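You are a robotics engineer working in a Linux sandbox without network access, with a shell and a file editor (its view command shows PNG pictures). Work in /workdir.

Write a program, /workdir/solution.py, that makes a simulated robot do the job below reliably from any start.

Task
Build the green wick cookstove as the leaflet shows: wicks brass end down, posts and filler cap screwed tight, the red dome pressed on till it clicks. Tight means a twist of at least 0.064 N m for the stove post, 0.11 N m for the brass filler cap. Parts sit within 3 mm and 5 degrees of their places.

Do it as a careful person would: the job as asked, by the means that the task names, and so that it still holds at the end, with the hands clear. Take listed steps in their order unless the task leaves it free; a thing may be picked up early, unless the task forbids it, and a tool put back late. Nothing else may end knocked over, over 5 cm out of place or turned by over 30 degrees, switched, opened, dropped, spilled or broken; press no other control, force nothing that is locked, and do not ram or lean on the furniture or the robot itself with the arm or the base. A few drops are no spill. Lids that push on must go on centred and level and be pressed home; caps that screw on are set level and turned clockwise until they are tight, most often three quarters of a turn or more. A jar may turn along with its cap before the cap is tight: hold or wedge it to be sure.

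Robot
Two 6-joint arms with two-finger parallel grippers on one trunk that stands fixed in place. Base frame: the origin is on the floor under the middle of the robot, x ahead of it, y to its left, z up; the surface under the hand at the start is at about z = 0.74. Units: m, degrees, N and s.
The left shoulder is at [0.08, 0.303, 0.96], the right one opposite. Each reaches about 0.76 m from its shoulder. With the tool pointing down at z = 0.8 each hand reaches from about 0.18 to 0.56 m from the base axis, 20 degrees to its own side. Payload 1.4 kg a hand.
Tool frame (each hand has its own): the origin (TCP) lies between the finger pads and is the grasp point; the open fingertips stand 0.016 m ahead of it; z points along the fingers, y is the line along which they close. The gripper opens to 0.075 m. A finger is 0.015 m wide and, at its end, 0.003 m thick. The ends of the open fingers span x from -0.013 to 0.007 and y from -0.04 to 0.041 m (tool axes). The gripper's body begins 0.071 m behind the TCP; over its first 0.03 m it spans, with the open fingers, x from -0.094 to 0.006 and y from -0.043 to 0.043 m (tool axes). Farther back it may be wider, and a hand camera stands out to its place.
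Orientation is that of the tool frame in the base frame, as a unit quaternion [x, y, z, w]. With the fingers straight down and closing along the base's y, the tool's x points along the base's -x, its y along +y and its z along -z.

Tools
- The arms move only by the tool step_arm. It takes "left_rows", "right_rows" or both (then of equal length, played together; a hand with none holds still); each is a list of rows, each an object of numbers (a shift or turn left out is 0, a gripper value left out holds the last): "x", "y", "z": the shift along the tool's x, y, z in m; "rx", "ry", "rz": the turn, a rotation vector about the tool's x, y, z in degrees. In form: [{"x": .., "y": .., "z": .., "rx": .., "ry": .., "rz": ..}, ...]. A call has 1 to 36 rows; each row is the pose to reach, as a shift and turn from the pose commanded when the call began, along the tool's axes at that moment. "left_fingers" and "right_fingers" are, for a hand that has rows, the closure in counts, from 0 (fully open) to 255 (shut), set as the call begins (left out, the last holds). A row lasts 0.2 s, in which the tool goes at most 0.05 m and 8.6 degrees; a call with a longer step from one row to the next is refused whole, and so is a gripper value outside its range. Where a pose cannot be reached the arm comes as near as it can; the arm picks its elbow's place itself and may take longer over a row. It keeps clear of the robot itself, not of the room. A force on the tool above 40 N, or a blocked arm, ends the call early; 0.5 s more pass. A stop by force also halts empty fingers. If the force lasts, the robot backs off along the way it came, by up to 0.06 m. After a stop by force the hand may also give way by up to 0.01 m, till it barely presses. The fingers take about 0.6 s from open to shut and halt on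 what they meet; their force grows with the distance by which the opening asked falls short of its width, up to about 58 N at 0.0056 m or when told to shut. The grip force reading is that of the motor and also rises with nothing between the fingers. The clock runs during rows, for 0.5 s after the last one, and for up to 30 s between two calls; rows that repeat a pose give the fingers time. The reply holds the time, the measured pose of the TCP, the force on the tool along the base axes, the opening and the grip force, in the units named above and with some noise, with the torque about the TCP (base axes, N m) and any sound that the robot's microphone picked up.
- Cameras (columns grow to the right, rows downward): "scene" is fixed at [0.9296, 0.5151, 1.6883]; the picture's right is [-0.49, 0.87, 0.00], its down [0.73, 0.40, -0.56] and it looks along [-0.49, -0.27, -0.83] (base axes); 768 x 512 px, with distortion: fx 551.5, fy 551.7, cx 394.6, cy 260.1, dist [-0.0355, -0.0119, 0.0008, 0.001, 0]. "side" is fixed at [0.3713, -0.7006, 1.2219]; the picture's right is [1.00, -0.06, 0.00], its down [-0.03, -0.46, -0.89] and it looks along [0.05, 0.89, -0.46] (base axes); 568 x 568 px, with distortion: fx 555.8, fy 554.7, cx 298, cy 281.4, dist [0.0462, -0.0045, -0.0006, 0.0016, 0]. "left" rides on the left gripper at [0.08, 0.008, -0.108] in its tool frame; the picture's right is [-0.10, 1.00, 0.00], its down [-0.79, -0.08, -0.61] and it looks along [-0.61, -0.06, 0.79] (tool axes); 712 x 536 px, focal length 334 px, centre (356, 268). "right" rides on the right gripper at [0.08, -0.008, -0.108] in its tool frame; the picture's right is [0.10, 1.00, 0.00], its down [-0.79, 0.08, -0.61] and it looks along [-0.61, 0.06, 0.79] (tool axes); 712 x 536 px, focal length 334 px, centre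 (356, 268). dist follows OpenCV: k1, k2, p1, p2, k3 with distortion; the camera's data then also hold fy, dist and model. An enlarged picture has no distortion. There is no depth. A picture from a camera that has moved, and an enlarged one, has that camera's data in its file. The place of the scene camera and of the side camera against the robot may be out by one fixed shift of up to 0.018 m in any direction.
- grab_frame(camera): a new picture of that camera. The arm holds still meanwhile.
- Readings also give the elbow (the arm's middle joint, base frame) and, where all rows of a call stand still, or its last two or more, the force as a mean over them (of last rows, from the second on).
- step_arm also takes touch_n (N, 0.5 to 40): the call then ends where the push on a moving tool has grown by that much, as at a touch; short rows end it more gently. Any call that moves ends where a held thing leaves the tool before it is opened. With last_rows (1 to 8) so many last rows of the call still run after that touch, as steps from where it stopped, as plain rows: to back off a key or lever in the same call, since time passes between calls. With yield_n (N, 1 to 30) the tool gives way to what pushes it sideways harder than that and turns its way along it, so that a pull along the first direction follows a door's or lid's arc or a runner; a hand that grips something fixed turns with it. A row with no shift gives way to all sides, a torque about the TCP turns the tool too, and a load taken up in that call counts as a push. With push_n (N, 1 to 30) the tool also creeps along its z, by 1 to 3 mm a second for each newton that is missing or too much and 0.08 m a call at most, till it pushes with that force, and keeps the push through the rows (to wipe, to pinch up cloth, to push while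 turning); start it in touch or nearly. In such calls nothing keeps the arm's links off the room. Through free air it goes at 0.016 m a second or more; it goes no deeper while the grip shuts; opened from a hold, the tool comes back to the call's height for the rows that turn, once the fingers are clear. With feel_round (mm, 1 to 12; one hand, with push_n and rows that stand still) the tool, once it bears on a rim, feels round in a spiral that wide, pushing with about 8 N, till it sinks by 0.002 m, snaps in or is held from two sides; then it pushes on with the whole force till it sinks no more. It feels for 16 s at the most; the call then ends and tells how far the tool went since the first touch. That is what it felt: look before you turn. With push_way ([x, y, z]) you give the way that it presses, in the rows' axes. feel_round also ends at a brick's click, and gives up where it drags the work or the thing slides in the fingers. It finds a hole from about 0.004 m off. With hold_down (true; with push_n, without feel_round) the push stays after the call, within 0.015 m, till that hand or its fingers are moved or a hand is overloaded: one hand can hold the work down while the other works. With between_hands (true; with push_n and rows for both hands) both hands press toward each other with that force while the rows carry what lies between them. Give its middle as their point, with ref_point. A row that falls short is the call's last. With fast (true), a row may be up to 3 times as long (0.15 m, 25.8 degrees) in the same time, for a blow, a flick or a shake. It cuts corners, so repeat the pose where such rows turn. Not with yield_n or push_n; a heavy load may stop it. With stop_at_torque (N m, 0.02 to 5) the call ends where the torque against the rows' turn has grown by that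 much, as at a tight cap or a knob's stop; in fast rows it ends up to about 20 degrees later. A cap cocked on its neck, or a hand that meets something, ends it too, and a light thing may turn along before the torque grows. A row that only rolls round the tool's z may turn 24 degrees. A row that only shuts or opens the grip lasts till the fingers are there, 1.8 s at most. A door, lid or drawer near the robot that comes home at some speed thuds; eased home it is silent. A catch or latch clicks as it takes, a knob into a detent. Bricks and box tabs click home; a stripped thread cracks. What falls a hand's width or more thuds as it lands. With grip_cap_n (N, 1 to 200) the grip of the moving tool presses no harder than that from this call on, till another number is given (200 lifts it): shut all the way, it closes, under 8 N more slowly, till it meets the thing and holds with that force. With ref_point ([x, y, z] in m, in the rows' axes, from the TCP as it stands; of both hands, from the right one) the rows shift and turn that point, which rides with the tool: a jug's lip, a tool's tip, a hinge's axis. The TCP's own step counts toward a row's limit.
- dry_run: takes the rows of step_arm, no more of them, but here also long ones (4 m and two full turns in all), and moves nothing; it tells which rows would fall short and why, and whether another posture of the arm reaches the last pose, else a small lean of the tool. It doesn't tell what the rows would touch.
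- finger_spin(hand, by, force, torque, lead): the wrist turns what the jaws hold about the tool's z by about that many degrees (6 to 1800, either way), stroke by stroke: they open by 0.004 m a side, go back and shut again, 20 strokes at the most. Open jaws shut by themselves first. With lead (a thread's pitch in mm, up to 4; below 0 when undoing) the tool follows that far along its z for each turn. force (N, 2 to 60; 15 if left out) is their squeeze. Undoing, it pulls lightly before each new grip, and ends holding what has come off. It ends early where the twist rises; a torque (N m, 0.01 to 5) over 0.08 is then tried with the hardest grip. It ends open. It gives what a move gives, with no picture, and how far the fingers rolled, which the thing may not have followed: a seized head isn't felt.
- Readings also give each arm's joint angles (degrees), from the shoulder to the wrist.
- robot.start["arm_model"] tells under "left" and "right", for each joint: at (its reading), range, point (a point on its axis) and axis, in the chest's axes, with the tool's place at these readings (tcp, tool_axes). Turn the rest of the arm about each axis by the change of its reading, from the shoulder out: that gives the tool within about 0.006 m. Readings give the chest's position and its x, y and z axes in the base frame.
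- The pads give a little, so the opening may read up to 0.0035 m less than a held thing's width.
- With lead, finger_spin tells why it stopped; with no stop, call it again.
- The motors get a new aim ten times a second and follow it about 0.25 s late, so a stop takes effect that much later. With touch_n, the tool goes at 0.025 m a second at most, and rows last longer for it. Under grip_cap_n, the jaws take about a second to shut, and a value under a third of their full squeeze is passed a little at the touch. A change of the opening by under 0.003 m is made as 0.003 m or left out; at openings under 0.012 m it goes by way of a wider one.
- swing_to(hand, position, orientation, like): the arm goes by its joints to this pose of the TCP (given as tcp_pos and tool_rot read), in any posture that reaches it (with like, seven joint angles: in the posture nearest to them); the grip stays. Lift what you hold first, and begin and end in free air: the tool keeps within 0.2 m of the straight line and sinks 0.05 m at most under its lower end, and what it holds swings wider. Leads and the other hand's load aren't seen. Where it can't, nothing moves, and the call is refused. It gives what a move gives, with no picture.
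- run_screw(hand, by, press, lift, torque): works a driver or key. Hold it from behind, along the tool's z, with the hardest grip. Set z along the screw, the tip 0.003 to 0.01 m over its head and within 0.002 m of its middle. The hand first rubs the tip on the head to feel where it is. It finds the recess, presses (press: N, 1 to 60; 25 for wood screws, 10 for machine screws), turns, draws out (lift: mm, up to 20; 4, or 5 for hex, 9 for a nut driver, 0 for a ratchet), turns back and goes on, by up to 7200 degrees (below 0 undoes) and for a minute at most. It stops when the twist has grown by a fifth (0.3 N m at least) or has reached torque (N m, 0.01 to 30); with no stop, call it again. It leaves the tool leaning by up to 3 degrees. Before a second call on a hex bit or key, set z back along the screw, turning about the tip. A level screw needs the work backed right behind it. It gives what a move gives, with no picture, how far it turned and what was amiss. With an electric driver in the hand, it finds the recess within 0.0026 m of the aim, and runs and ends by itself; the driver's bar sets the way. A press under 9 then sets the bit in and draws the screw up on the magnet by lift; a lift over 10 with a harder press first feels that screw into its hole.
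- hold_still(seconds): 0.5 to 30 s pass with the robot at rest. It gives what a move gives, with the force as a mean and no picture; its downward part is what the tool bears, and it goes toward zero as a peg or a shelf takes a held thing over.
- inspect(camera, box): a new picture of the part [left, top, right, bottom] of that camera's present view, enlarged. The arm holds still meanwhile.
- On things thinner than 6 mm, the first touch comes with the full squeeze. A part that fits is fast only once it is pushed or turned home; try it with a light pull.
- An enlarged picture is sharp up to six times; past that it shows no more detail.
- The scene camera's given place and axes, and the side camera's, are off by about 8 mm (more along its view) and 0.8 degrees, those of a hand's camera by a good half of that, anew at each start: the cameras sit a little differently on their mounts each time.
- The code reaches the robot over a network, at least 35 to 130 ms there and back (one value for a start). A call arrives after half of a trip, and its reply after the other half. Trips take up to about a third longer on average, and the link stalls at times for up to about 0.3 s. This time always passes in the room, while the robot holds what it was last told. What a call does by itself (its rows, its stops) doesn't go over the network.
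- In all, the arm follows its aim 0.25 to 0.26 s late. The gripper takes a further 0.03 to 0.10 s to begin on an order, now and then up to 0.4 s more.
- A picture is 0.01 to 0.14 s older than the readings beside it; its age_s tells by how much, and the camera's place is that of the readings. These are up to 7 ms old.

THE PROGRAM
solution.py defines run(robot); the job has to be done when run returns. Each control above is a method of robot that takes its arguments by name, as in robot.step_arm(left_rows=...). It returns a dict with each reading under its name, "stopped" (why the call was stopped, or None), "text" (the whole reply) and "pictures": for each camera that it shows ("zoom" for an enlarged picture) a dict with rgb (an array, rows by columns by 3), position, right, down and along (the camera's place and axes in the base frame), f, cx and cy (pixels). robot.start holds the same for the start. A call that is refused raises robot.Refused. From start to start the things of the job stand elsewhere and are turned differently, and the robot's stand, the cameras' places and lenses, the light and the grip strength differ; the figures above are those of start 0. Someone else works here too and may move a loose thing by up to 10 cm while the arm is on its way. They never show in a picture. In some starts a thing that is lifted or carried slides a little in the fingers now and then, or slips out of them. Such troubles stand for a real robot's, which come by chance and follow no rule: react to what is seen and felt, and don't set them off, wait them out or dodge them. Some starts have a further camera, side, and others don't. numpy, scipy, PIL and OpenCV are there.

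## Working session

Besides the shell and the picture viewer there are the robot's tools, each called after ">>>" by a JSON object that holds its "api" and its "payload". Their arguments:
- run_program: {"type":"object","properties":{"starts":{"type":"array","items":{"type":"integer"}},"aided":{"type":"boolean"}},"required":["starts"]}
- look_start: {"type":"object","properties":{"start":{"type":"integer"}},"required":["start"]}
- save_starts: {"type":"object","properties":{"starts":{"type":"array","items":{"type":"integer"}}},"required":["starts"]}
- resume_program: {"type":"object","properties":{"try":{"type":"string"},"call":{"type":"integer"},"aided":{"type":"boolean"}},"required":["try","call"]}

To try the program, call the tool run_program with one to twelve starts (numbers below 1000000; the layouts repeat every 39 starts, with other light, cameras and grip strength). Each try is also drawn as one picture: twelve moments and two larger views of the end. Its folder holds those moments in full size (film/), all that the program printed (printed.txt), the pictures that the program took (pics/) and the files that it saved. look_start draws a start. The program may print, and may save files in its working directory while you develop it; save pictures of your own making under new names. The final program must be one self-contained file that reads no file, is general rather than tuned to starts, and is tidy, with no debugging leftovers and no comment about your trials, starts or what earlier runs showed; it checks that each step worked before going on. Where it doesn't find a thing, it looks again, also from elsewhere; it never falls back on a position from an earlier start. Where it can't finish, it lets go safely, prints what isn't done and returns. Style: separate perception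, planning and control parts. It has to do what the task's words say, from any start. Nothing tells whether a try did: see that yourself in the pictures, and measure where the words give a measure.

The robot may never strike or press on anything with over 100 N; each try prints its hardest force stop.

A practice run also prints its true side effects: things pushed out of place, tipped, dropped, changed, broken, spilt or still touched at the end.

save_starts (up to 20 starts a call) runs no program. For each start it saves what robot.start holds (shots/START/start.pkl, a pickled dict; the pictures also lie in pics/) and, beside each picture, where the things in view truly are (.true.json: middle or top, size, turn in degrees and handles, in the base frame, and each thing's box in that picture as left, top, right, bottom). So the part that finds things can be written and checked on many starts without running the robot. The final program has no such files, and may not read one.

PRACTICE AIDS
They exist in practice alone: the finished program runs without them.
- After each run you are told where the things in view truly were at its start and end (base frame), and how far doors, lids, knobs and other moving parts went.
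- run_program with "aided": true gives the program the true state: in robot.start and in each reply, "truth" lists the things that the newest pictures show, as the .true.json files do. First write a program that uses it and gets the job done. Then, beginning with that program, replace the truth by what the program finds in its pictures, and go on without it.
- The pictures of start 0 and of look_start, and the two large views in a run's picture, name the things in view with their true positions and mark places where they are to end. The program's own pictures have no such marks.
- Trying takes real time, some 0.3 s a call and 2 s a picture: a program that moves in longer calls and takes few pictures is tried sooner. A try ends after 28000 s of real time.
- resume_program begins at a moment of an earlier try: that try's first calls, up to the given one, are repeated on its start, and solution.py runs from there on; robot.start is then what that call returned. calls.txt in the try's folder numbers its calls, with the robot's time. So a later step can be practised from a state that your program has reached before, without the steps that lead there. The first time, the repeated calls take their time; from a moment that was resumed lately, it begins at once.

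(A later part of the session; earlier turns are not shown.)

```bash
cd /workdir; for r in 109 65; do echo == $r; grep -n -E "CHECKPOINT post|TOW|FOUND|TROUBLE|STAGE|STOPPED|PLAN post|TWIST|exception|HOP|SLID|SEATED post|WIDE" runs/035_start$r/dev.txt | cut -c1-170; done; cat /tmp/mk/all.txt | cut -c1-250
```

```text
== 109
22:[31 40 113] STAGE flame spreader [0.47 0.6 ]
50:[60 45 188] TOW tank left [-76. -44.] 31 [(array([0.68, 0.15]), -11), (array([0.51, 0.13]), -24)]
57:[75 49 230] FOUND AGAIN tank [518.11 138.84] [519.38 135.48]
58:[75 49 230] TOWED [3.98 7.34 0.   0.   0.   1.31] [0.52 0.14] -23
60:[75 58 239] STAGE red dome [ 0.45 -0.08]
87:[112 61 311] TROUBLE the red dome is not where it should be
89:[116 62 319] FOUND AGAIN red dome [ 434.53 -170.79] [451.31 -80.23]
162:[196 74 485] TWIST filler cap right 44 0.02 120 
503:[535 124 1149] TROUBLE the inner sleeve has moved
573:[601 142 1263] STAGE outer sleeve [0.49 0.58]
603:[646 146 1340] WIDE outer sleeve 0.44
632:CHECKPOINT post 671
633:[671 151 1393] TOW pot ring right [81. 47.] 47 [(array([ 0.75, -0.19]), 108), (array([ 0.67, -0.16]), 103)]
640:[689 153 1427] FOUND AGAIN pot ring [ 694.7  -128.72] [ 669.91 -157.54]
641:[689 153 1427] TOWED [ 24.54 -30.87   0.     0.     0.   143.73] [ 0.69 -0.13] -113
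642:[689 153 1428] TOW pot ring left [ -0. -94.] 47 [(array([ 0.69, -0.13]), -113), (array([ 0.69, -0.13]), -111)]
649:[707 163 1482] FOUND AGAIN pot ring [ 685.77 -131.17] [ 684.35 -131.96]
650:[707 163 1482] TOWED [ 4.2   1.86  0.    0.    0.   -0.93] [ 0.69 -0.13] -112
651:[707 170 1489] STAGE post [0.43 0.13]
652:[707 171 1490] PLAN post right 1.06 32 16
680:[741 178 1584] HOP post 0.3
698:[754 181 1631] HOP post 3.7
727:[776 185 1679] SEATED post True [0.5  2.61 0.09]
728:[776 186 1680] PLAN post left 0.18 20 -23
760:[811 191 1753] HOP post 0.7
785:[831 194 1794] HOP post 0.2
807:[849 198 1836] HOP post 0.0
839:[875 202 1921] HOP post 3.2
847:[882 204 1943] HOP post None
871:[904 209 1991] SEATED post True [0.29 2.11 0.15]
872:[904 211 1993] TWIST post left 14 0.1 120 
936:[1009 217 2349] SEATED post True [ 0.08 -0.53  0.31]
937:CHECKPOINT post 1009
938:[1009 220 2353] STAGE post [0.43 0.13]
939:[1009 221 2353] PLAN post right 0.96 32 15
972:[1046 252 2494] TROUBLE the post is not where it should be
979:[1056 255 2516] PLAN post left 0.89 32 -22
984:[1064 257 2530] TROUBLE the post is not where it should be
1010:During handling of the above exception, another exception occurred:
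== 65
22:[30 42 116] STAGE red dome [ 0.5  -0.19]
45:[59 47 189] STAGE filler cap [0.38 0.31]
71:[89 52 250] STAGE flame spreader [0.36 0.47]
99:[117 58 308] TOW tank left [  0. -92.] 19 [(array([0.54, 0.2 ]), -88), (array([0.42, 0.1 ]), -48)]
106:[136 61 355] FOUND AGAIN tank [426.13  95.88] [424.99  91.76]
107:[136 61 355] TOWED [2.18 3.04 0.   0.   0.   0.13] [0.43 0.1 ] -48
109:[136 72 366] STAGE red dome [ 0.34 -0.05]
135:[171 76 445] TROUBLE the fingers do not get round the red dome
203:[244 92 610] TWIST filler cap right 44 0.02 120 
634:CHECKPOINT post 660
635:[660 163 1429] TOW pot ring right [-81.  47.] 27 [(array([ 0.65, -0.1 ]), 7), (array([ 0.6 , -0.09]), 12)]
642:[679 165 1467] FOUND AGAIN pot ring [611.33 -76.  ] [605.27 -94.89]
643:[679 165 1467] TOWED [12.8  16.33  0.    0.    0.   11.37] [ 0.61 -0.08] 24
644:[679 165 1467] TOW pot ring right [-81.  47.] 19 [(array([ 0.61, -0.08]), 24), (array([ 0.59, -0.07]), 28)]
651:[696 166 1498] FOUND AGAIN pot ring [ 590.52 -110.51] [594.04 -70.28]
652:[696 166 1498] TOWED [-19.73 -33.12   0.     0.     0.   -24.31] [ 0.59 -0.11] 4
653:[696 168 1500] PLAN post left 1.47 32 -39
685:[732 173 1585] HOP post -0.2
716:[754 176 1641] HOP post 0.0
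740:[771 178 1682] HOP post 0.2
763:[788 181 1729] HOP post 0.1
794:[810 184 1779] HOP post 0.8
817:[827 186 1823] HOP post -0.5
864:[863 192 1913] TROUBLE the post is not where it should be
887:During handling of the above exception, another exception occurred:
39 (0) done 18 tank 426 69 -65 in 143 tow t23  stage dc lean doR16/R24 caL16/L20 wi20 iL16 spL16 oL24 poL32/R24/R16 shL24 riR20 twist 39/95 14/120 14/120 14/120 calls 689 pics 250 998s cpu 51
40 (1) done 18 tank 420 -18 -100 in 138 tow t27  stage c lean caL16/L20 doR24 wi20 iL20 spL20 oL28 poR24/R20/R16 shL28 riR16 twist 24/45 24/120 14/120 14/120 calls 699 pics 250 1016s cpu 47
41 (2) done 18 tank 481 52 -80 in 98 tow t27  stage dc lean doR16/R28 caL16/L20 wi24 iL40 spL20 oL28 poL40/R28/R20 shL40 riR32 twist 39/120 44/120 14/120 14/120 calls 683 pics 249 1024s cpu 54
42 (3) done 18 tank 446 38 -155 in 100 tow t35  stage dc lean doL16/L24 caL20/L20 wi20 iL16 spL16 oL40 poR40/R20/R16 shL28 riR20 twist 39/115 14/120 14/120 14/120 calls 677 pics 249 999s cpu 66
43 (4) done 18 tank 435 30 -129 in 95 tow t23  stage s lean spL16/L20 doR24 caR24 wi20 iL16 oL24 poR32/R24/R16 shL28 riR20 twist 39/120 14/120 24/120 14/120 calls 658 pics 238 967s cpu 52
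44 (5) done 18 tank 416 71 -103 in 141 tow t23  stage sr lean spL16/L16 doR20 caL20 wi16 iL16 oL20 poR32/L32/R16 shL20 riR12/L32 twist 24/50 24/120 14/120 14/120 calls 708 pics 256 1002s cpu 58
45 (6) done 18 tank 444 155 145 in 114 tow t19  stage sdcr lean spL20/L20 doL16/L20 caL16/L12 wi16 iL16 oL28 poL20/L20/L16 shL24 riR28/L24 twist 14/60 14/120 14/120 14/120 calls 734 pics 273 1066s cpu 61
46 (7) done 18 tank 473 111 -91 in 102 tow t23p51p19  stage sdcpr lean spL20/L20 doL16/L16 caR24/R24 wi20 iL16 oL20 poR24/L24/L40/R20 shL28 riR28/L40 twist 39/120 29/120 14/120 14/120 calls 769 pics 282 1126s cpu 62
47 (8) done 18 tank 498 82 -124 in 71 tow t31p23  stage sdcsps lean spL16/L20 doL16/L20 caL20/L20 wi24 iL24 oL48/L28 poR20/L20/R40/R20 shL52/L32 riR44 twist 39/120 14/120 49/90 14/120 calls 809 pics 292 1162s cpu 72
48 (9) done 18 tank 469 32 -148 in 94 tow t27  stage s lean spL16/L20 doR20 caR24 wi24 iL20 oL24 poR44/R24/R16 shL32 riR28 twist 39/120 14/120 29/115 14/120 calls 683 pics 238 1017s cpu 50
49 (10) done 18 tank 427 97 -180 in 144 tow t19  stage c lean caL24/L28 doR20 wi20 iL16 spL16 oL28 poL40/R28/R20 shL24 riR32 twist 29/65 14/120 14/120 14/120 calls 672 pics 245 999s cpu 52
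50 (11) done 18 tank 414 55 -96 in 128 tow t27  stage s lean spR16/R20 doR24 caL20 wi20 iL16 oL20 poR32/R28/R16 shL24 riR36 twist 14/25 19/120 14/120 14/120 calls 748 pics 261 1043s cpu 56
51 (12) done 18 tank 446 50 -76 in 116 tow t27  stage sd lean spR16/R24 doR8/R28 caL24 wi20 iL16 oL28 poL32/R24/R16 shL36 riR24 twist 39/120 24/120 14/120 14/120 calls 696 pics 243 1037s cpu 85
52 (13) done 18 tank 473 106 -128 in 91 tow t23  stage scsp lean spR24/L24 caR16/L20 doR36 wi20 iL16 oL48/L20 poR20/L16/R40/R20 shL40 riR36 twist 39/120 14/120 29/90 14/120 calls 750 pics 272 1071s cpu 62
53 (14) done 18 tank 506 114 -166 in 82 tow t23t23t23p27  stage dcs lean doL16/L24 caL20/L24 wi24 iL20 spL20 oL52/L24 poL36/R32/L24 shL44 riR36 twist 44/110 24/115 34/120 14/120 calls 754 pics 264 1097s cpu 61
54 (15) done 18 tank 417 45 -176 in 140 tow t19  stage dc lean doL16/L24 caR16/L24 wi20 iL16 spL16 oL28 poL32/R20/R16 shL24 riR20 twist 44/110 14/120 14/120 14/120 calls 672 pics 249 987s cpu 61
55 (16) done 18 tank 521 55 -77 in 82 tow t27p31  stage sdcsp lean spL24/L24 doR20/R32 caL16/L24 wi28 iL24 oL44/L32 poR20/L36/R36/R20 shL40 riR32 twist 39/120 44/90 14/120 19/120 calls 820 pics 283 1189s cpu 68
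56 (17) done 18 tank 415 32 -66 in 146 tow t27  stage dc lean doR16/R24 caR16/R20 wi20 iL16 spL16 oL32 poL32/L20/R16 shL24 riR20 twist 14/30 14/120 14/120 14/120 calls 758 pics 268 1054s cpu 57
57 (18) done 18 tank 445 70 148 in 113 tow t15  stage sdc lean spL16/L16 doR24/R24 caL16/L12 wi20 iL16 oL24 poL36/L24/R16 shL24 riR28 twist 14/55 24/120 14/120 14/120 calls 729 pics 265 1047s cpu 57
58 (19) done 18 tank 447 59 -157 in 113 tow t27  stage s lean spL16/L16 doR16 caL28 wi20 iL16 oL20 poR44/R20/R20 shL28 riR20 twist 39/110 14/120 14/120 14/120 calls 667 pics 238 970s cpu 50
59 (20) done 18 tank 417 54 59 in 133 tow t23p19  stage sdc lean spR16/R20 doL16/L24 caR16/R24 wi20 iL16 oL20 poR40/R20/R16 shL24 riR16 twist 14/55 14/120 14/120 14/120 calls 761 pics 267 1086s cpu 58
60 (21) done 18 tank 518 138 -107 in 92 tow t23p51p31p19p15p15p15p15p15p15p19  stage sspsr lean spL24/L24 doR32 caL24 wi24 iL20 oL48/L32 poR28/L16/L40/R28 shL48/L32 riR32/L48 twist 39/120 14/120 34/50 14/120 calls 930 pics 308 1261s cpu 70
Stopped because the pot ring cannot be passed to the other hand. Not done: pot ring
61 (22) done 17 tank 475 108 -145 in 95 tow t35p35  stage ssp lean spL16/L16 doR20 caL20 wi20 iL20 oL72/L20 poR24/L20/R36/R24 shL28 riR24 twist 39/115 14/120 29/100 14/120 calls 743 pics 262 1069s cpu 66
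      6 x TROUBLE the pot ring cannot be passed to the other hand
62 (23) done 18 tank 424 46 -167 in 102 tow t23  stage sds lean spL16/L16 doR20/R20 caL20 wi20 iL16 oL48/L20 poR40/R16/R16 shL24 riR16 twist 39/105 14/120 14/120 14/120 calls 690 pics 257 1009s cpu 57
63 (24) done 18 tank 446 -31 -119 in 101 tow t23  stage dc lean doL20/L40 caL16/L20 wi28 iL24 spR20 oL32 poR24/R20/R16 shL36 riR20 twist 39/120 14/120 19/120 14/120 calls 705 pics 249 1040s cpu 56
64 (25) done 18 tank 465 100 -90 in 88 tow t23p23  stage sdpr lean spL16/L16 doR24/R24 caR24 wi20 iL20 oL40 poR20/L24/R36/R20 shL24 riR32/L44 twist 39/115 29/120 14/120 14/120 calls 741 pics 269 1064s cpu 59
65 (26) done 18 tank 431 124 -114 in 110 tow t19p27  stage sdc lean spL16/L16 doR16/R24 caL20/L20 wi20 iL16 oL36 poL28/L24/R20 shL32 riL32 twist 34/90 14/120 14/120 14/120 calls 726 pics 262 1041s cpu 71
66 (27) done 18 tank 455 143 -110 in 131 tow t19p23  stage cr lean caL24/L24 doR36 wi20 iL16 spL16 oL32 poL24/L24/L16 shL40 riR16/L28 twist 39/120 14/120 29/120 14/120 calls 690 pics 251 1013s cpu 67
67 (28) done 18 tank 430 55 -90 in 146 tow t19  stage dc lean doL24/R20 caL16/L20 wi20 iL16 spL16 oL28 poL32/L24/R16 shL24 riR24 twist 34/90 24/120 14/120 14/120 calls 679 pics 247 987s cpu 80
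68 (29) done 18 tank 433 57 -109 in 106 tow t19  stage dc lean doR16/R20 caR16/R24 wi20 iL16 spL16 oL28 poR32/L32/R16 shL28 riR40 twist 39/120 14/120 44/110 14/120 calls 679 pics 250 997s cpu 59
69 (30) done 18 tank 416 64 -93 in 157 tow t27  stage s lean spL20/L24 doR20 caL24 wi20 iL16 oL20 poR32/R28/R16 shL24 riR24 twist 19/30 24/120 14/120 14/120 calls 734 pics 256 1028s cpu 57
70 (31) done 18 tank 524 159 -1 in 87 tow t31t27p51p35  stage sdspp lean spL16/L20 doR36/L24 caR32 wi24 iL36 oL72/L24 poR32/L20/R32/L32/R32 shL40 riL52 twist 14/60 14/120 34/70 14/120 calls 863 pics 289 1202s cpu 130
71 (32) done 18 tank 415 39 -56 in 134 tow t23  stage dc lean doL24/R16 caL16/L24 wi20 iL16 spL16 oL36 poL32/R16/R16 shL24 riR16 twist 34/75 14/120 14/120 14/120 calls 682 pics 252 992s cpu 70
72 (33) done 18 tank 416 5 -108 in 148 tow t19  stage  lean doR20 caL20 wi20 iL16 spL16 oL24 poR24/R24/R16 shL28 riR24 twist 14/35 24/120 14/120 14/120 calls 694 pics 244 980s cpu 57
73 (34) done 18 tank 482 229 -101 in 106 tow t19p51p19p19p19p19p19p19p19p19p19p19p19  stage ssr lean spL20/L20 doR40 caL28 wi20 iL20 oL64/L20 poL28/L24/L16 shL28 riR24/L24 twist 39/120 14/120 19/120 14/120 calls 845 pics 281 1210s cpu 64
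74 (35) done 18 tank 480 31 -147 in 94 tow t27  stage s lean spL20/L20 doR20 caL28 wi28 iL20 oL36 poR44/R28/R20 shL36 riR24 twist 39/120 14/120 34/120 14/120 calls 688 pics 238 996s cpu 45
75 (36) done 18 tank 415 12 -131 in 141 tow t19  stage s lean spL16/L16 doR8 caL20 wi20 iL16 oL20 poR28/R20/R16 shL24 riR16 twist 39/120 14/120 14/120 14/120 calls 653 pics 238 955s cpu 51
76 (37) done 18 tank 442 61 -60 in 164 tow t27  stage c lean caL16/L24 doL20 wi20 iL16 spL16 oL24 poL20/L16/R16 shL28 riR20 twist 24/35 14/120 14/120 14/120 calls 733 pics 255 1035s cpu 53
77 (38) done 18 tank 438 90 -88 in 103 tow t23p19  stage sdcs lean spL20/L20 doR20/R24 caR16/L20 wi20 iL16 oL56/L20 poR40/R32/R16 shL24 riR44 twist 39/115 19/120 14/120 14/120 calls 734 pics 269 1063s cpu 66
```

```bash
cd /workdir && sed -n 653,887p runs/035_start65/dev.txt | cut -c1-130 | grep -v -E "obs (outer)" | sed 's/score //; s/drop /d/; s/miss //' | sed -n 1,112p
```

```text
[696 168 1500] PLAN post left 1.47 32 -39
[699 169 1510] obs post block f764 0.80 n128 [ 1.85  0.56 -1.93 -0.55  0.59 -0.26]
[699 169 1510] obs post f764 0.87 n134 [-2.4   1.58  1.17  0.68  0.6  -0.13]
[703 169 1516] obs post f729 0.84 n164 [ 0.13  2.03  4.14  0.12  0.17 -0.09]
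[709 169 1523] at grip w26.1 F [ 0.7 -1.   0.8] T [ 0.01 -0.03  0.  ] [ 0.32  0.54 -1.36  0.11  0.02  0.15]  
[710 169 1526] gripped w12.8 F [-2.1  1.2  0.3] T [-0.02  0.    0.01] [-0.66  1.53 -2.    0.18  0.28  0.05]  
[713 169 1533] obs post f468 0.96 n73 [-0.37 -2.24 -0.64 -0.67  0.52  0.07]
[713 169 1533] held [-1.6  -3.63  1.74 -0.96  0.58  0.01]
[717 170 1552] obs tank f334 0.81 n65 [ 1.12  0.94 -1.64 -0.2  -0.13  0.12]
[717 170 1552] obs tank f476 0.71 n257 [ 0.11  1.5   1.54  0.35  0.1  -0.32]
[717 171 1553] obs post f334 0.98 n52 [ 0.63 -0.18 -0.91  0.24 -0.12  0.03]
[717 171 1553] obs post f476 0.88 n19 [ 4.55  1.26  0.46  0.52 -1.21  0.06]
[718 171 1557] d33.1 [-1.54  0.65 34.23  0.12 -0.01] F [-0.2  0.6  0.2] w12.8  
[719 171 1559] d10.5 [-1.85 -0.95 23.13  0.75  0.38] F [-0.7 -0.3 -0.2] w12.8  
[720 171 1561] d4.4 [ 0.14 -0.55 18.21  0.42  0.39] F [ 1.5 -0.4 -0.3] w12.8  
[722 172 1564] obs tank f334 0.79 n89 [-0.15  1.42  0.98  0.24 -0.17  0.56]
[722 172 1564] obs tank f758 0.79 n160 [ 0.54 -0.31  0.14 -0.08  0.01 -0.  ]
[722 172 1564] obs post f334 0.94 n53 [ 0.08 -1.99 -0.65 -0.8   0.35  0.01]
[722 172 1564] obs post f758 0.00 n0 [ 0.16  0.01  0.35 -0.05 -0.15 -0.  ]
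[723 172 1566] d2.4 [-0.73 -1.37 13.8   0.56  0.67] F [-0.2 -0.3 -1. ] w12.8  
[724 172 1568] d0.5 [-1.37 -0.88 13.28  0.66  0.64] F [ 1.1  0.1 -1.1] w12.8  
[725 172 1569] d0.5 [-0.57 -0.04 13.32  0.44  0.25] F [-0.7  0.2 -1.7] w12.8  
[726 172 1571] d2.4 [ 0.98  0.18 11.03  0.07  0.38] F [-0.5 -1.8  0.3] w12.8  
[727 172 1573] d2.4 [ 0.47 -0.55  9.23  0.09  0.46] F [-1.9  0.  -0.3] w12.8  
[728 172 1576] d2.4 [ 0.6  -0.12  7.34  0.08  0.46] F [ 1.5 -0.4  0.6] w12.8  
[729 172 1579] d5.7 [ 0.01 -0.58  1.78  0.29  0.21] F [-4.7  1.4  0.5] w12.8  
[730 172 1582] d1.5 [-0.2  -0.18  1.74  0.44  0.3 ] F [-0.5  1.   5.7] w12.8  
[732 173 1585] obs tank f334 0.75 n94 [-1.03  0.16 -0.13 -0.02  0.05  0.01]
[732 173 1585] obs tank f581 0.70 n310 [ 0.18  0.41 -0.04  0.06  0.02  0.09]
[732 173 1585] obs post f334 0.91 n46 [-1.47 -3.49 -0.39 -1.91  0.77 -0.01]
[732 173 1585] obs post f581 0.00 n0 [ 0.99  2.4   0.32  1.34 -0.51  0.  ]
[732 173 1585] on thread? [ 2.72 -1.99  1.23 -0.89  0.93] F [-0.5  1.   5.7] w12.8  
[732 173 1585] HOP post -0.2
[733 173 1592] d0.0 [ 3.75 -1.12  1.88 -0.57  0.68] F [0.2 0.5 3.5] w12.8  
[736 174 1602] obs tank f334 0.86 n61 [-0.81  0.21 -0.37  0.14 -0.09  1.6 ]
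[736 174 1602] obs tank f515 0.70 n283 [-1.58  0.28  0.07  0.14  0.03 -0.22]
[736 174 1603] obs post f334 0.98 n53 [-0.69 -1.43 -0.64 -0.66  0.18 -0.01]
[736 174 1603] obs post f515 0.83 n8 [ 4.    3.21  0.71  1.73 -1.2   0.04]
[737 174 1606] d5.2 [-1.57 -0.34 33.66  0.78  0.27] F [ 1.4 -1.5  0. ] w12.8  
[738 174 1607] d9.9 [ 0.01 -0.18 25.3   0.17  0.3 ] F [-0.6  0.1 -1.3] w12.8  
[739 174 1608] d6.6 [ 0.55 -0.18 20.03  0.2   0.26] F [ 0.4 -0.4  0. ] w12.8  
[741 175 1611] obs tank f334 0.76 n88 [-0.84  0.35  0.69 -0.1  -0.01  0.63]
[741 175 1611] obs tank f755 0.80 n159 [ 0.36 -0.58  0.22 -0.07 -0.02  0.05]
[741 175 1611] obs post f334 0.94 n53 [ 0.28 -0.75 -1.51 -0.22  0.25 -0.  ]
[741 175 1611] obs post f755 0.00 n0 [ 0.2   0.18  0.73  0.09 -0.17  0.  ]
[742 175 1613] d2.4 [ 0.42 -1.   16.1   0.12  0.44] F [-0.7 -1.  -0.5] w12.8  
[743 175 1614] d2.4 [ 0.63 -0.81 14.53  0.02  0.47] F [0.1 0.1 0.6] w12.8  
[744 175 1616] d0.5 [ 1.45  0.67 13.33  0.24  0.13] F [-1.6  0.7  0. ] w12.8  
[745 175 1617] d0.5 [ 0.35  0.65 12.    0.38  0.23] F [ 0.6 -0.5 -0.6] w12.8  
[746 175 1619] d2.4 [ 2.08 -0.86 11.63 -0.16  0.45] F [0.9 0.2 4.1] w12.8  
[748 175 1623] obs tank f334 0.79 n89 [-0.34 -1.02  0.93 -0.25 -0.03 -0.03]
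[748 175 1623] obs tank f787 0.81 n161 [ 0.03 -0.3   0.09 -0.02  0.05 -0.02]
[748 175 1623] obs post f334 0.93 n54 [-0.4   1.31 -1.47  0.72 -0.    0.01]
[748 175 1623] obs post f787 0.00 n0 [-0.44 -1.51  0.8  -0.89  0.25 -0.  ]
[749 175 1629] d0.4 [ 0.37 -1.13  8.17  0.72  0.58] F [-2.2 -0.1 -0.6] w12.8  
[750 175 1632] d6.6 [ 0.18 -1.41  3.45  0.44  0.75] F [ 0.8 -0.8 -0.4] w12.8  
[751 175 1635] d1.8 [ 0.2  -0.79  2.    0.27  0.46] F [ 0.3 -1.   2.5] w12.8  
[752 175 1638] d1.5 [ 0.63 -1.03  1.54  0.08  0.56] F [-2.3  1.   4.4] w12.8  
[754 176 1641] obs tank f334 0.76 n95 [-1.02  0.09  0.31  0.02  0.04 -0.01]
[754 176 1641] obs tank f580 0.70 n311 [-0.24  0.32 -0.19  0.06  0.01  0.25]
[754 176 1641] obs post f334 0.92 n48 [-1.15 -3.34 -0.63 -1.76  0.54 -0.01]
[754 176 1641] obs post f580 0.00 n0 [ 0.69  2.29  0.48  1.25 -0.33  0.  ]
[754 176 1641] on thread? [ 3.64 -2.6   0.54 -1.09  1.01] F [-2.3  1.   4.4] w12.8  
[754 176 1641] HOP post 0.0
[755 176 1648] d0.0 [ 3.18 -0.62  0.74 -0.64  0.12] F [-0.7  0.8  1.1] w12.8  
[758 177 1657] obs tank f334 0.85 n60 [-1.96  0.09 -0.28  0.23 -0.14  1.95]
[758 177 1657] obs tank f506 0.68 n283 [-1.18  0.27 -0.03  0.06 -0.   -0.21]
[758 177 1658] obs post f334 0.98 n54 [-1.96 -2.86 -0.68 -1.31  0.91 -0.01]
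[758 177 1658] obs post f506 0.82 n9 [ 4.17  1.51  0.68  0.81 -1.24  0.  ]
[759 177 1662] d8.8 [-0.4  -0.61 35.64  0.07  0.02] F [ 1.2 -0.3 -0.5] w12.8  
[760 177 1663] d11.9 [ 0.6  -0.45 25.18  0.07  0.55] F [-0.1 -0.6  0.2] w12.8  
[761 177 1664] d6.5 [-0.42  0.44 18.73  0.5   0.17] F [0.1 0.6 0. ] w12.8  
[763 178 1667] obs tank f334 0.80 n87 [-0.49 -0.5   0.91 -0.26 -0.05  0.57]
[763 178 1667] obs tank f758 0.80 n163 [ 0.23 -0.31  0.13 -0.01  0.01  0.13]
[763 178 1667] obs post f334 0.93 n54 [-0.32 -0.6  -1.37 -0.21  0.34 -0.01]
[763 178 1667] obs post f758 0.00 n0 [ 0.22  0.29  0.66  0.15 -0.16  0.  ]
[764 178 1669] d2.4 [-0.13 -0.55 15.21  0.49  0.52] F [ 0.1  0.4 -0.7] w12.8  
[765 178 1670] d2.4 [ 0.37 -0.55 12.89  0.16  0.53] F [ 0.5 -0.2 -0.8] w12.8  
[766 178 1672] d2.4 [ 0.57 -0.7  10.32  0.05  0.56] F [ 0.5  0.6 -0.8] w12.8  
[767 178 1673] d2.4 [0.53 0.23 7.94 0.34 0.47] F [-2.4  0.3 -1.3] w12.8  
[768 178 1676] d6.3 [-0.17 -0.11  1.91  0.51  0.33] F [-1.5  0.5  1.3] w12.8  
[769 178 1678] d1.5 [-0.29 -0.65  1.75  0.29  0.31] F [-0.3  0.3  6.5] w12.8  
[771 178 1682] obs tank f334 0.77 n96 [-1.07 -0.16  1.07 -0.08  0.11 -0.01]
[771 178 1682] obs tank f578 0.71 n313 [ 0.1   0.03 -0.14  0.03  0.01  0.02]
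[771 178 1682] obs post f334 0.92 n47 [-1.34 -3.64 -0.77 -1.94  0.73 -0.02]
[771 178 1682] obs post f578 0.00 n0 [ 0.94  2.62  0.63  1.45 -0.51  0.01]
[771 178 1682] on thread? [ 3.53 -2.5   0.2  -1.19  0.94] F [-0.3  0.3  6.5] w12.8  
[771 178 1682] HOP post 0.2
[772 178 1687] d0.0 [ 4.53 -1.47  0.39 -1.01  0.58] F [ 1.1 -0.2  4.1] w12.8  
[775 179 1698] obs tank f334 0.86 n60 [-0.44  0.78 -0.66  0.26 -0.18  1.27]
[775 179 1698] obs tank f504 0.72 n275 [-0.8   0.2   0.01  0.04 -0.01 -0.1 ]
[775 180 1699] obs post f334 0.97 n55 [-0.65 -1.25 -0.64 -0.41  0.13 -0.  ]
[775 180 1699] obs post f504 0.85 n11 [ 3.88  0.61  0.66  0.32 -0.82 -0.03]
[776 180 1702] d10.2 [-0.66 -0.79 34.49  0.33  0.13] F [ 1.9 -0.4 -0.9] w12.8  
[777 180 1703] d10.8 [-0.33 -0.55 25.65  0.33  0.48] F [ 0.9 -0.7  0.1] w12.8  
[778 180 1704] d6.9 [ 0.81  0.31 18.6   0.32  0.08] F [-1.3  0.4 -0.4] w12.8  
[780 180 1707] obs tank f334 0.77 n90 [-0.42  0.58  0.51 -0.18 -0.06  0.31]
[780 180 1707] obs tank f762 0.81 n159 [ 0.19 -0.55  0.14 -0.07  0.01  0.09]
[780 180 1707] obs post f334 0.90 n56 [ 0.46 -0.97 -1.35 -0.3   0.21 -0.04]
[780 180 1707] obs post f762 0.00 n0 [ 0.15  0.15  0.63  0.09 -0.1  -0.  ]
[781 180 1709] d2.4 [-0.3   0.14 15.05  0.47  0.25] F [ 0.4 -1.3  0. ] w12.8  
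[782 180 1710] d2.4 [-0.16 -0.04 13.25  0.47  0.25] F [ 0.2 -1.1 -0.2] w12.8  
[783 180 1712] d2.4 [ 0.88  0.54 11.15 -0.19  0.58] F [1.1 0.5 3.4] w12.8  
[785 181 1716] obs tank f334 0.76 n91 [-0.57  0.17  0.83 -0.12  0.    0.05]
[785 181 1716] obs tank f787 0.83 n166 [-0.01 -0.22  0.1  -0.08  0.01  0.03]
[785 181 1716] obs post f334 0.91 n56 [ 0.09 -0.31 -1.36 -0.01  0.15 -0.02]
[785 181 1716] obs post f787 0.00 n0 [ 0.02 -0.32  0.7  -0.21 -0.02 -0.  ]
[786 181 1723] d0.4 [ 1.37 -2.48 10.16  0.08  0.73] F [ 0.9 -0.4  3. ] w12.8  
[787 181 1727] d0.4 [ 2.13 -2.33  9.93 -0.19  0.77] F [-0.8  0.8  0.7] w12.8  
[788 181 1729] d2.4 [ 2.05 -1.76  9.52 -0.14  0.62] F [-1.6  0.7  3.5] w12.8  
[788 181 1729] HOP post 0.1
[789 181 1733] d0.0 [2.83 1.18 9.44 0.04 0.27] F [-1.  -0.5  3.3] w12.8  
```

```bash
cd /workdir && sed -n 653,887p runs/035_start65/dev.txt | cut -c1-130 | grep -v -E "obs (outer|tank)" | sed 's/score //; s/drop /d/; s/miss //' | awk -F'[][ ]' '$2>=825' | head -60; python show.py runs/035_start65 732 722
```

```text
[825 186 1816] d0.4 [ 2.07 -2.65  9.95 -0.06  0.67] F [-1.8  1.4  0.1] w12.5  
[826 186 1819] d2.4 [ 3.7  -2.36  9.32 -0.36  0.71] F [0.6 0.  5.1] w12.5  
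[827 186 1823] d0.0 [ 4.19 -1.69  9.51 -0.32  0.83] F [-0.3  0.   4.1] w12.5  
[827 186 1823] HOP post -0.5
[828 186 1827] d0.0 [ 4.47  1.01  9.58 -0.55  0.29] F [0.6 0.2 4.4] w12.5  
[831 187 1835] obs post f334 0.93 n57 [ 0.12  1.27 -1.29  1.    0.04 -0.02]
[831 187 1835] obs post f507 0.00 n0 [-0.22 -2.13  0.89 -1.37  0.21 -0.02]
[832 187 1837] d11.6 [-3.01  1.61 25.31  1.51 -0.17] F [ 1.3 -0.6 -0.2] w12.2  
[833 187 1839] d6.6 [-1.31  0.87 18.83  0.61  0.37] F [ 1.2  0.1 -0.8] w12.2  
[835 188 1842] obs post f334 0.90 n58 [-0.06 -2.08 -1.33 -0.6   0.34 -0.08]
[835 188 1842] obs post f755 0.00 n0 [ 0.3   0.51  0.72  0.14 -0.14  0.01]
[836 188 1844] d2.4 [-0.68 -1.05 15.91  0.29  0.58] F [ 0.2 -1.  -0.4] w12.2  
[837 188 1845] d2.4 [ 0.57 -0.92 15.3   0.35  0.44] F [-1.  -0.4  0.2] w12.2  
[838 188 1846] d2.4 [-0.6   0.49 11.33  0.3   0.32] F [ 1.9  0.1 -1.2] w12.2  
[839 188 1847] d2.4 [-0.53 -0.03 11.03  0.32  0.42] F [0.4 0.1 0. ] w12.2  
[840 188 1849] d2.4 [0.91 0.69 9.43 0.33 0.46] F [ 1.1 -0.8  0.1] w12.2  
[841 188 1850] d2.4 [ 0.32 -0.8   6.88  0.18  0.32] F [-1.5  0.8  2. ] w12.2  
[842 188 1853] d5.3 [ 6.25 -1.48  6.07 -0.85  0.71] F [-1.   0.2  7.4] w12.2  
[844 188 1856] obs post f334 0.86 n57 [ 0.84  2.33  0.13  1.32 -0.3   0.  ]
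[844 188 1856] obs post f806 0.00 n0 [ 0.12 -0.49 -0.17 -0.31 -0.03 -0.01]
[845 188 1862] d0.0 [ 8.13 -3.7   7.59 -1.07  0.99] F [-0.3  1.6  4.9] w12.2  
[846 188 1866] d0.0 [ 7.64 -3.12  7.64 -0.82  0.74] F [-1.4  0.5  2.6] w12.2  
[847 188 1871] d0.4 [ 4.9  -2.49  7.86 -0.43  0.61] F [1.6 0.4 3.8] w12.2  
[849 189 1874] obs post f334 0.87 n57 [-0.54 -1.01  0.49 -0.66  0.    0.02]
[849 189 1874] obs post f799 0.00 n0 [ 0.05  1.53 -0.18  0.84 -0.    0.01]
[850 189 1880] d0.4 [ 0.79 -0.3   7.6  -0.15  0.44] F [ 2.8 -0.1  5.3] w12.2  
[851 189 1885] d0.0 [-1.11  0.36  7.26  0.53  0.25] F [-1.   0.2  3.4] w12.2  
[853 189 1888] obs post f334 0.88 n58 [ 0.9  -0.41 -1.6  -0.26 -0.6   0.01]
[853 189 1888] obs post f565 0.00 n0 [-0.85  0.53  0.88  0.28  0.56 -0.  ]
[853 189 1888] on thread? [-0.99  2.31  5.78  0.07 -0.27] F [-1.   0.2  3.4] w12.2  
[857 190 1901] obs post f755 0.03 n180 [ 0.12  0.01 -0.65  1.46  0.02  0.04]
[857 190 1901] obs post f820 0.03 n47 [-0.16 -0.23  0.05 -0.43  0.23 -0.01]
[859 191 1905] obs post f591 0.03 n127 [-0.94 -2.05  1.03 -1.97  1.46 -1.04]
[861 192 1909] obs post f498 0.09 n37 [ 0.    0.11 -0.26  3.79 -3.44  0.01]
[863 192 1913] obs post f530 0.03 n118 [ 1.25 -2.16  0.21 -1.99  1.57 -0.3 ]
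[863 192 1913] TROUBLE the post is not where it should be
[867 193 1920] obs post f584 0.03 n125 [-0.82 -1.23  2.27 -2.61  2.38 -0.77]
[869 194 1924] obs post f498 0.03 n46 [ 0.17  0.1  -0.06  0.37  0.46  0.  ]
[871 194 1927] obs post f530 0.05 n114 [ 2.85  0.76 -3.83 -2.93 -0.24  0.82]
[871 194 1927] EXCEPTION Traceback (most recent call last):
<run_path>.Unseen: the post is not where it should be
During handling of the above exception, another exception occurred:
732 runs/035_start65/pics/781_left.png [('tank', 0.75), ('post', 0.91)]
732 runs/035_start65/pics/782_zoom.png [('tank', 0.7), ('post', 0.0)]
722 runs/035_start65/pics/771_left.png [('tank', 0.79), ('post', 0.94)]
722 runs/035_start65/pics/772_zoom.png [('tank', 0.79), ('post', 0.0)]
```

View /workdir/v/m.png

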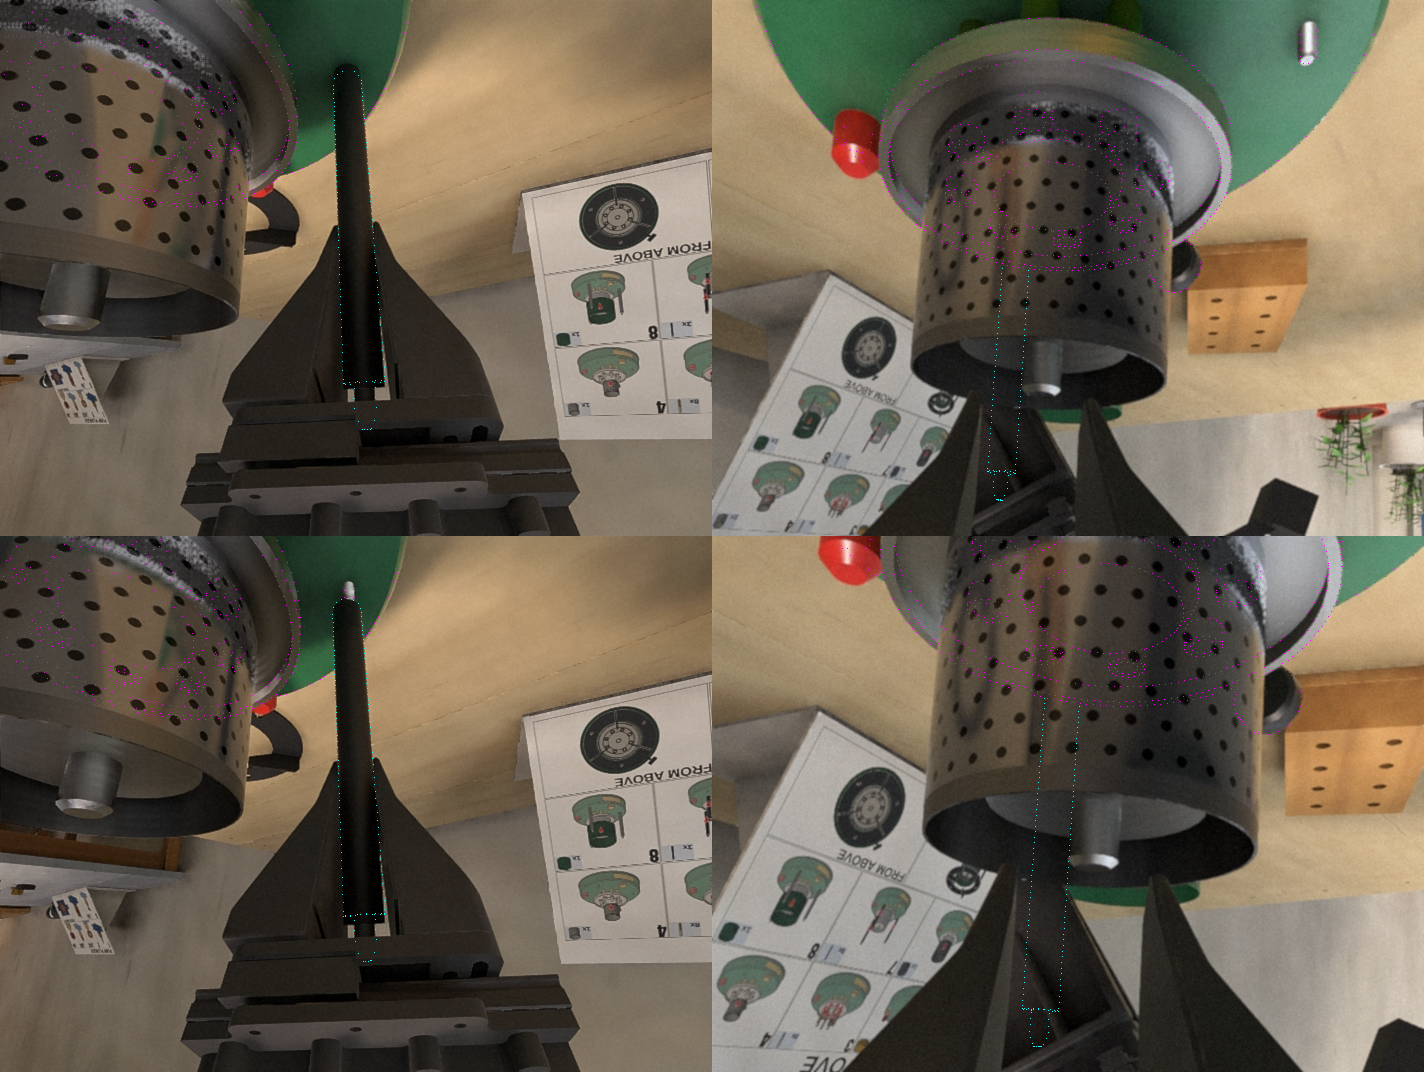

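```bash
cd /workdir && sed -n 652,985p runs/035_start109/dev.txt | cut -c1-130 | grep -v -E "obs (outer|tank)|turned|twists|screwed" | sed 's/score //; s/drop /d/; s/miss //' | awk -F'[][ ]' '$2<=905 || $2>=1009' | awk '/obs post/{printf "   <%s %s %s %s>",$6,$7,$8,$0~/block/?"blk":""; next} {print ""; printf "%s",$0}' | sed 's/F \[[^]]* \([^] ]*\) *\]/F\1/' | cut -c1-150
```

```text
[707 171 1490] PLAN post right 1.06 32 16   <block f725 0.54 blk>   <f725 0.61 n122 >   <f705 0.61 n146 >
[720 174 1526] at grip w25.5 F-0.3 T [-0.03  0.   -0.01] [ 0.74  0.05  1.04 -0.14  0.1  -0.14]  
[721 174 1529] gripped w10.3 F0.2 T [-0.01 -0.06  0.01] [ 0.86 -0.37  0.93  0.06  0.13 -0.02]     <f510 0.89 n86 >
[723 174 1533] held [-3.15  4.44 -2.96  0.41  1.76  0.04]   <f427 0.86 n78 >   <f481 0.93 n63 >
[729 177 1556] d17.6 [-1.91 -4.86 32.24 -0.86 -1.16] F w10.3  
[730 177 1558] d8.5 [-7.46 -9.26 18.34 -0.02 -0.1 ] F-1.5 w10.3  
[731 177 1559] d1.0 [-6.07 -8.55 18.14 -0.09 -0.17] F0.3 w10.3     <f444 0.86 n89 >   <f719 0.90 n87 >
[735 177 1568] d2.4 [ -8.56 -11.16   8.69   0.77   0.75] F-1.5 w10.3  
[736 177 1570] d7.0 [-5.52 -6.3   4.17  0.44  0.38] F-0.6 w10.3  
[737 177 1574] d2.5 [-2.95 -2.85  1.4   0.78  0.76] F-0.1 w10.3  
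[738 177 1577] d1.5 [-1.69 -1.46 -1.16  0.17  0.07] F w10.3     <f421 0.86 n78 >   <f583 0.89 n69 >
[741 178 1584] on thread? [-5.32 -7.55  0.92  3.24  3.47] F w10.3  
[741 178 1584] HOP post 0.3
[742 178 1591] d0.0 [-2.86 -5.09  0.31  1.21  1.32] F2.7 w10.3     <f419 0.91 n79 >   <f579 0.90 n57 >
[747 180 1614] d1.0 [-2.47 -0.84  1.4   1.29  0.61] F w10.1  
[748 180 1616] d1.0 [-0.06  1.16  1.69  0.3   0.03] F3.7 w10.1     <f334 0.82 n71 >   <f787 0.89 n86 >
[752 181 1628] d1.5 [-0.92 -0.5   0.55  1.42  0.9 ] F5.1 w10.1     <f419 0.87 n84 >   <f578 0.90 n66 >
[754 181 1631] on thread? [-6.05 -7.32  0.55  4.06  4.14] F5.1 w10.1  
[754 181 1631] HOP post 3.7
[755 181 1637] d0.0 [-2.72 -3.12 -0.76  1.24  1.87] F0.5 w10.1     <f421 0.90 n89 >   <f496 0.90 n63 >
[759 183 1649] d9.2 [-4.56 -5.15 31.37  1.84  1.9 ] F-0.5 w10.1  
[760 183 1651] d7.6 [-2.1  -1.87 22.68  0.95  0.53] F-0.3 w10.1  
[761 183 1652] d4.0 [-0.98  0.   18.71  0.54  0.11] F-0.3 w10.1     <f422 0.88 n91 >   <f722 0.91 n91 >
[764 184 1657] d2.4 [-0.94 -1.05 16.31  0.6   0.25] F w10.1  
[765 184 1658] d2.4 [ 0.32 -0.5  14.65  0.07  0.17] F-0.3 w10.1  
[766 184 1660] d2.4 [ 0.58  0.01 13.56  0.12  0.12] F-0.4 w10.1  
[767 184 1661] d2.4 [ 0.55  0.35 11.86  0.05  0.04] F0.1 w10.1  
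[768 184 1662] d2.4 [-0.62  0.05  9.73  0.24  0.14] F-0.8 w10.1  
[769 184 1663] d2.4 [-0.17  0.06  7.94  0.24  0.14] F-0.3 w10.1  
[770 184 1666] d6.3 [-0.5   0.72  1.5   0.29  0.08] F2.3 w10.1     <f423 0.88 n91 >   <f576 0.89 n68 >
[772 184 1670] on thread? [0.51 0.27 2.62 0.36 0.13] F2.3 w10.1     <f936 0.74 n130 >   <f782 0.85 n157 >
[776 185 1679] SEATED post True [0.5  2.61 0.09]
[776 186 1680] PLAN post left 0.18 20 -23   <f777 0.55 n172 >   <f798 0.54 n198 >
[788 187 1699] at grip w25.5 F T [ 0.01 -0.03  0.02] [ 0.91 -0.6   0.94 -0.03 -0.2  -0.05]  
[789 187 1704] gripped w12.9 F0.1 T [ 0.01 -0.02  0.01] [ 0.71 -1.09  0.95 -0.23 -0.1  -0.34]     <f594 0.73 n106 >
[791 187 1709] held [ 1.18  1.84 -2.77  0.52 -0.29  0.32]   <f486 0.88 n88 >   <f485 0.94 n34 >
[797 189 1731] d20.5 [-0.92  0.99 31.76  0.73 -0.26] F0.3 w12.9  
[798 189 1732] d8.1 [-0.59 -0.58 23.86  0.5   0.18] F0.4 w12.9  
[799 189 1733] d5.2 [ 0.15 -0.14 19.    0.01  0.22] F0.7 w12.9     <f489 0.81 n90 >   <f750 0.92 n22 >
[802 190 1739] d2.4 [ 1.79 -0.81 18.85 -0.02  0.28] F-1.6 w12.9  
[803 190 1740] d2.4 [-0.83 -0.46 15.44  0.46  0.17] F-0.1 w12.9  
[804 190 1741] d2.4 [ 0.41 -0.28 14.51  0.27  0.2 ] F-0.1 w12.9  
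[805 190 1742] d2.4 [ 0.73 -0.86 12.5   0.26  0.14] F-1.4 w12.9  
[806 190 1743] d0.5 [-0.1  -0.06 11.44  0.45  0.07] F0.4 w12.9  
[807 190 1745] d2.4 [-0.35  0.43  8.46  0.55  0.06] F-0.2 w12.9  
[808 190 1747] d6.9 [ 0.04 -0.57  0.93  0.25  0.05] F1.1 w12.9  
[809 190 1749] d1.5 [ 0.62  0.76  0.6  -0.06  0.06] F4.7 w12.9     <f489 0.81 n79 >   <f578 0.00 n0 >
[811 191 1753] on thread? [ 7.95 -3.13  0.31 -3.08  1.02] F4.7 w12.9  
[811 191 1753] HOP post 0.7
[812 191 1758] d0.0 [ 4.99 -1.28  0.66 -1.17  0.38] F2.9 w12.9     <f492 0.89 n88 >   <f506 0.92 n28 >
[817 193 1774] d9.9 [-1.54  2.33 30.42  0.67 -0.49] F-0.5 w12.9  
[818 193 1775] d6.7 [-2.17  2.18 23.6   0.94 -0.14] F-0.1 w12.9  
[819 193 1776] d4.9 [-0.38  0.57 17.96  0.13 -0.03] F0.2 w12.9     <f497 0.79 n91 >   <f752 0.92 n23 >
[823 193 1783] d2.4 [ 0.86 -0.79 17.6   0.07  0.18] F0.2 w12.9  
[824 193 1784] d2.4 [ 0.02 -0.2  15.74  0.26  0.11] F-0.5 w12.9  
[825 193 1785] d2.4 [-0.86  0.44 11.59  0.46  0.08] F0.1 w12.9  
[826 193 1786] d2.4 [ 0.02 -0.25 10.67  0.38  0.23] F0.4 w12.9  
[827 193 1788] d2.4 [-0.55  0.    5.12  0.56  0.1 ] F-0.4 w12.9  
[828 193 1789] d3.5 [-0.32  0.32  1.91  0.44  0.02] F0.3 w12.9  
[829 193 1791] d1.5 [-0.63 -0.37  1.52  0.45  0.05] F2.9 w12.9     <f489 0.79 n84 >   <f577 0.00 n0 >
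[831 194 1794] on thread? [ 7.44 -3.19  1.08 -3.    1.29] F2.9 w12.9  
[831 194 1794] HOP post 0.2
[832 194 1799] d0.0 [ 5.52  0.37  1.21 -1.37  0.31] F1.5 w12.9     <f494 0.86 n89 >   <f530 0.94 n22 >
[837 196 1813] d5.4 [-2.79  0.26 21.55  1.1  -0.04] F-0.2 w12.9  
[838 196 1814] d2.8 [-1.26 -0.11 17.23  0.53  0.05] F w12.9     <f516 0.78 n95 >   <f755 0.92 n24 >
[842 197 1821] d2.4 [ 1.21  0.44 15.69  0.13 -0.12] F-0.1 w12.9  
[843 197 1822] d2.4 [-0.36 -0.69 12.1   0.62  0.41] F-0.4 w12.9  
[844 197 1823] d2.4 [-0.94 -0.59  9.03  0.4   0.32] F-0.4 w12.9  
[845 197 1826] d7.4 [-0.3  -0.93  1.04  0.27  0.19] F2.2 w12.9  
[846 197 1829] d1.5 [-0.94 -0.76  0.59  0.55  0.05] F-3.6 w12.9     <f495 0.79 n82 >   <f574 0.96 n8 >
[849 198 1836] on thread? [ 5.39 -2.19  0.42 -1.91  0.84] F-1.1 w12.9  
[849 198 1836] HOP post 0.0
[850 198 1842] d0.0 [ 5.5   0.87  1.87 -1.05  0.01] F-1.9 w12.9     <f498 0.81 n88 >   <f557 0.88 n14 >
[855 199 1854] d1.0 [-0.55  0.52 11.74  0.54 -0.34] F w12.9  
[856 199 1857] d1.0 [-0.39  1.38 11.24  0.2  -0.13] F3.2 w12.9     <f525 0.75 n102 >   <f775 0.95 n19 >
[860 200 1867] d6.4 [-2.36  2.4   7.02  0.67 -0.35] F9.2 w12.9     <f537 0.78 n101 >   <f792 0.95 n17 >
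[864 201 1880] d0.0 [-0.04  0.84  7.4   0.52 -0.14] F4.4 w12.9  
[865 201 1883] d5.8 [14.19 -2.53  6.36 -1.97  0.57] F12.7 w12.9  
[866 201 1888] d0.0 [12.23 -2.74  6.21 -1.63  0.78] F10.5 w12.9  
[867 201 1893] d0.0 [-3.37  0.42  6.22  0.9   0.04] F10.8 w12.6     <f539 0.75 n100 >   <f795 0.96 n18 >
[871 201 1908] d0.0 [-2.14  1.11  6.5   0.66 -0.13] F8.2 w12.6  
[872 201 1913] d0.0 [-3.61  0.27  6.58  0.7   0.06] F12.3 w12.6     <f503 0.73 n98 >   <f567 0.92 n14 >
[875 202 1921] on thread? [-2.56  2.29  8.08 -0.02 -0.25] F8.8 w12.6  
[875 202 1921] HOP post 3.2
[876 202 1927] d0.0 [-2.41  1.17  8.44  0.41 -0.41] F12.7 w12.6     <f499 0.75 n98 >   <f559 0.79 n17 >
[881 204 1941] d1.0 [-4.1  -0.52  6.68  1.31  0.09] F-1.5 w12.6  
[882 204 1943] d1.0 [-4.05 -0.49  6.73  0.78  0.12] F4.2 w12.6  
[882 204 1943] HOP post None   <f504 0.72 n101 >   <f559 0.86 n18 >
[887 206 1956] d1.0 [-1.18  0.1  10.91  0.32  0.  ] F w12.6  
[888 206 1957] d1.0 [-0.14 -0.65 10.28  0.44  0.22] F-1.7 w12.6     <f532 0.72 n106 >   <f782 0.89 n23 >
[892 207 1965] d2.4 [-2.86 -1.29  6.4   1.04  0.11] F0.1 w12.6  
[893 207 1968] d4.8 [-1.99 -0.92  1.72  0.72  0.01] F-0.3 w12.6  
[894 207 1970] d1.5 [-1.36 -0.58  1.6   0.62  0.07] F w12.4  
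[895 207 1972] d1.5 [-1.38 -0.01  0.32  0.72  0.05] F0.1 w12.4     <f498 0.74 n88 >   <f574 0.85 n12 >
[898 208 1979] on thread? [ 2.08 -0.84 -0.33 -0.14  0.38] F0.9 w12.4     <f762 0.75 n177 >   <f809 0.85 n66 >
[904 209 1991] SEATED post True [0.29 2.11 0.15]
[904 211 1993] TWIST post left 14 0.1 120    <f799 0.76 n170 >   <f831 0.81 n68 >
[1009 217 2349] SEATED post True [ 0.08 -0.53  0.31]
CHECKPOINT post 1009
[1009 220 2353] STAGE post [0.43 0.13]
[1009 221 2353] PLAN post right 0.96 32 15   <block f716 0.66 blk>   <f716 0.79 n119 >   <f695 0.77 n148 >
[1017 222 2369] at grip w26.2 F0.5 T [-0.02  0.04  0.02] [-0.33 -0.44 -0.88  0.08 -0.02  0.06]  
[1018 222 2372] gripped w12.9 F0.7 T [-0.04  0.    0.01] [ 0.36  0.03 -1.11  0.08 -0.02  0.06]     <f504 0.87 n84 >
[1020 222 2377] held [-0.57  4.37 -0.58  1.9   0.55 -0.05]   <f419 0.87 n69 >
[1024 228 2402] d21.3 [-2.35 -2.63 27.64  1.02  0.82] F0.5 w12.9  
[1025 228 2404] d3.9 [-0.94 -1.24 24.31  0.69  0.44] F-0.3 w12.9  
[1026 228 2406] d5.6 [ 0.08 -0.63 18.9   0.34  0.2 ] F-0.3 w12.9     <f428 0.88 n69 >
[1028 233 2421] d2.4 [ 1.02 -0.28 16.09  0.22 -0.02] F-0.5 w12.9  
[1029 233 2423] d2.4 [ 0.47 -0.03 14.19  0.29  0.06] F-1.5 w12.9  
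[1030 233 2424] d2.4 [-0.37  0.5  11.94  0.22 -0.02] F-0.2 w12.9  
[1031 233 2425] d2.4 [ 1.04  0.96 11.75  0.15 -0.1 ] F0.6 w12.9  
[1032 233 2427] d0.5 [ 0.9   0.07 10.65  0.28  0.18] F-0.2 w12.9  
[1033 233 2428] d2.4 [ 0.35 -1.42  8.66  0.41  0.33] F-0.6 w12.9  
[1034 233 2430] d7.1 [ 1.66  1.75  4.73  0.01 -0.13] F4.5 w12.9     <f427 0.87 n70 >
[1035 239 2450] on thread? [1.58 0.37 5.19 0.82 0.93] F4.5 w12.9     <f772 0.11 n162 >   <f662 0.21 n142 >   <f631 0.03 n144 >   <f651 0.27 n134 >
[1046 252 2494] TROUBLE the post is not where it should be   <f657 0.12 n146 >   <f691 0.23 n128 >   <f637 0.09 n144 >
[1056 255 2516] PLAN post left 0.89 32 -22   <f860 0.16 n127 >   <f913 0.13 n123 >   <f1201 0.18 n122 >   <f828 0.13 n122 >
[1064 257 2530] TROUBLE the post is not where it should be
```

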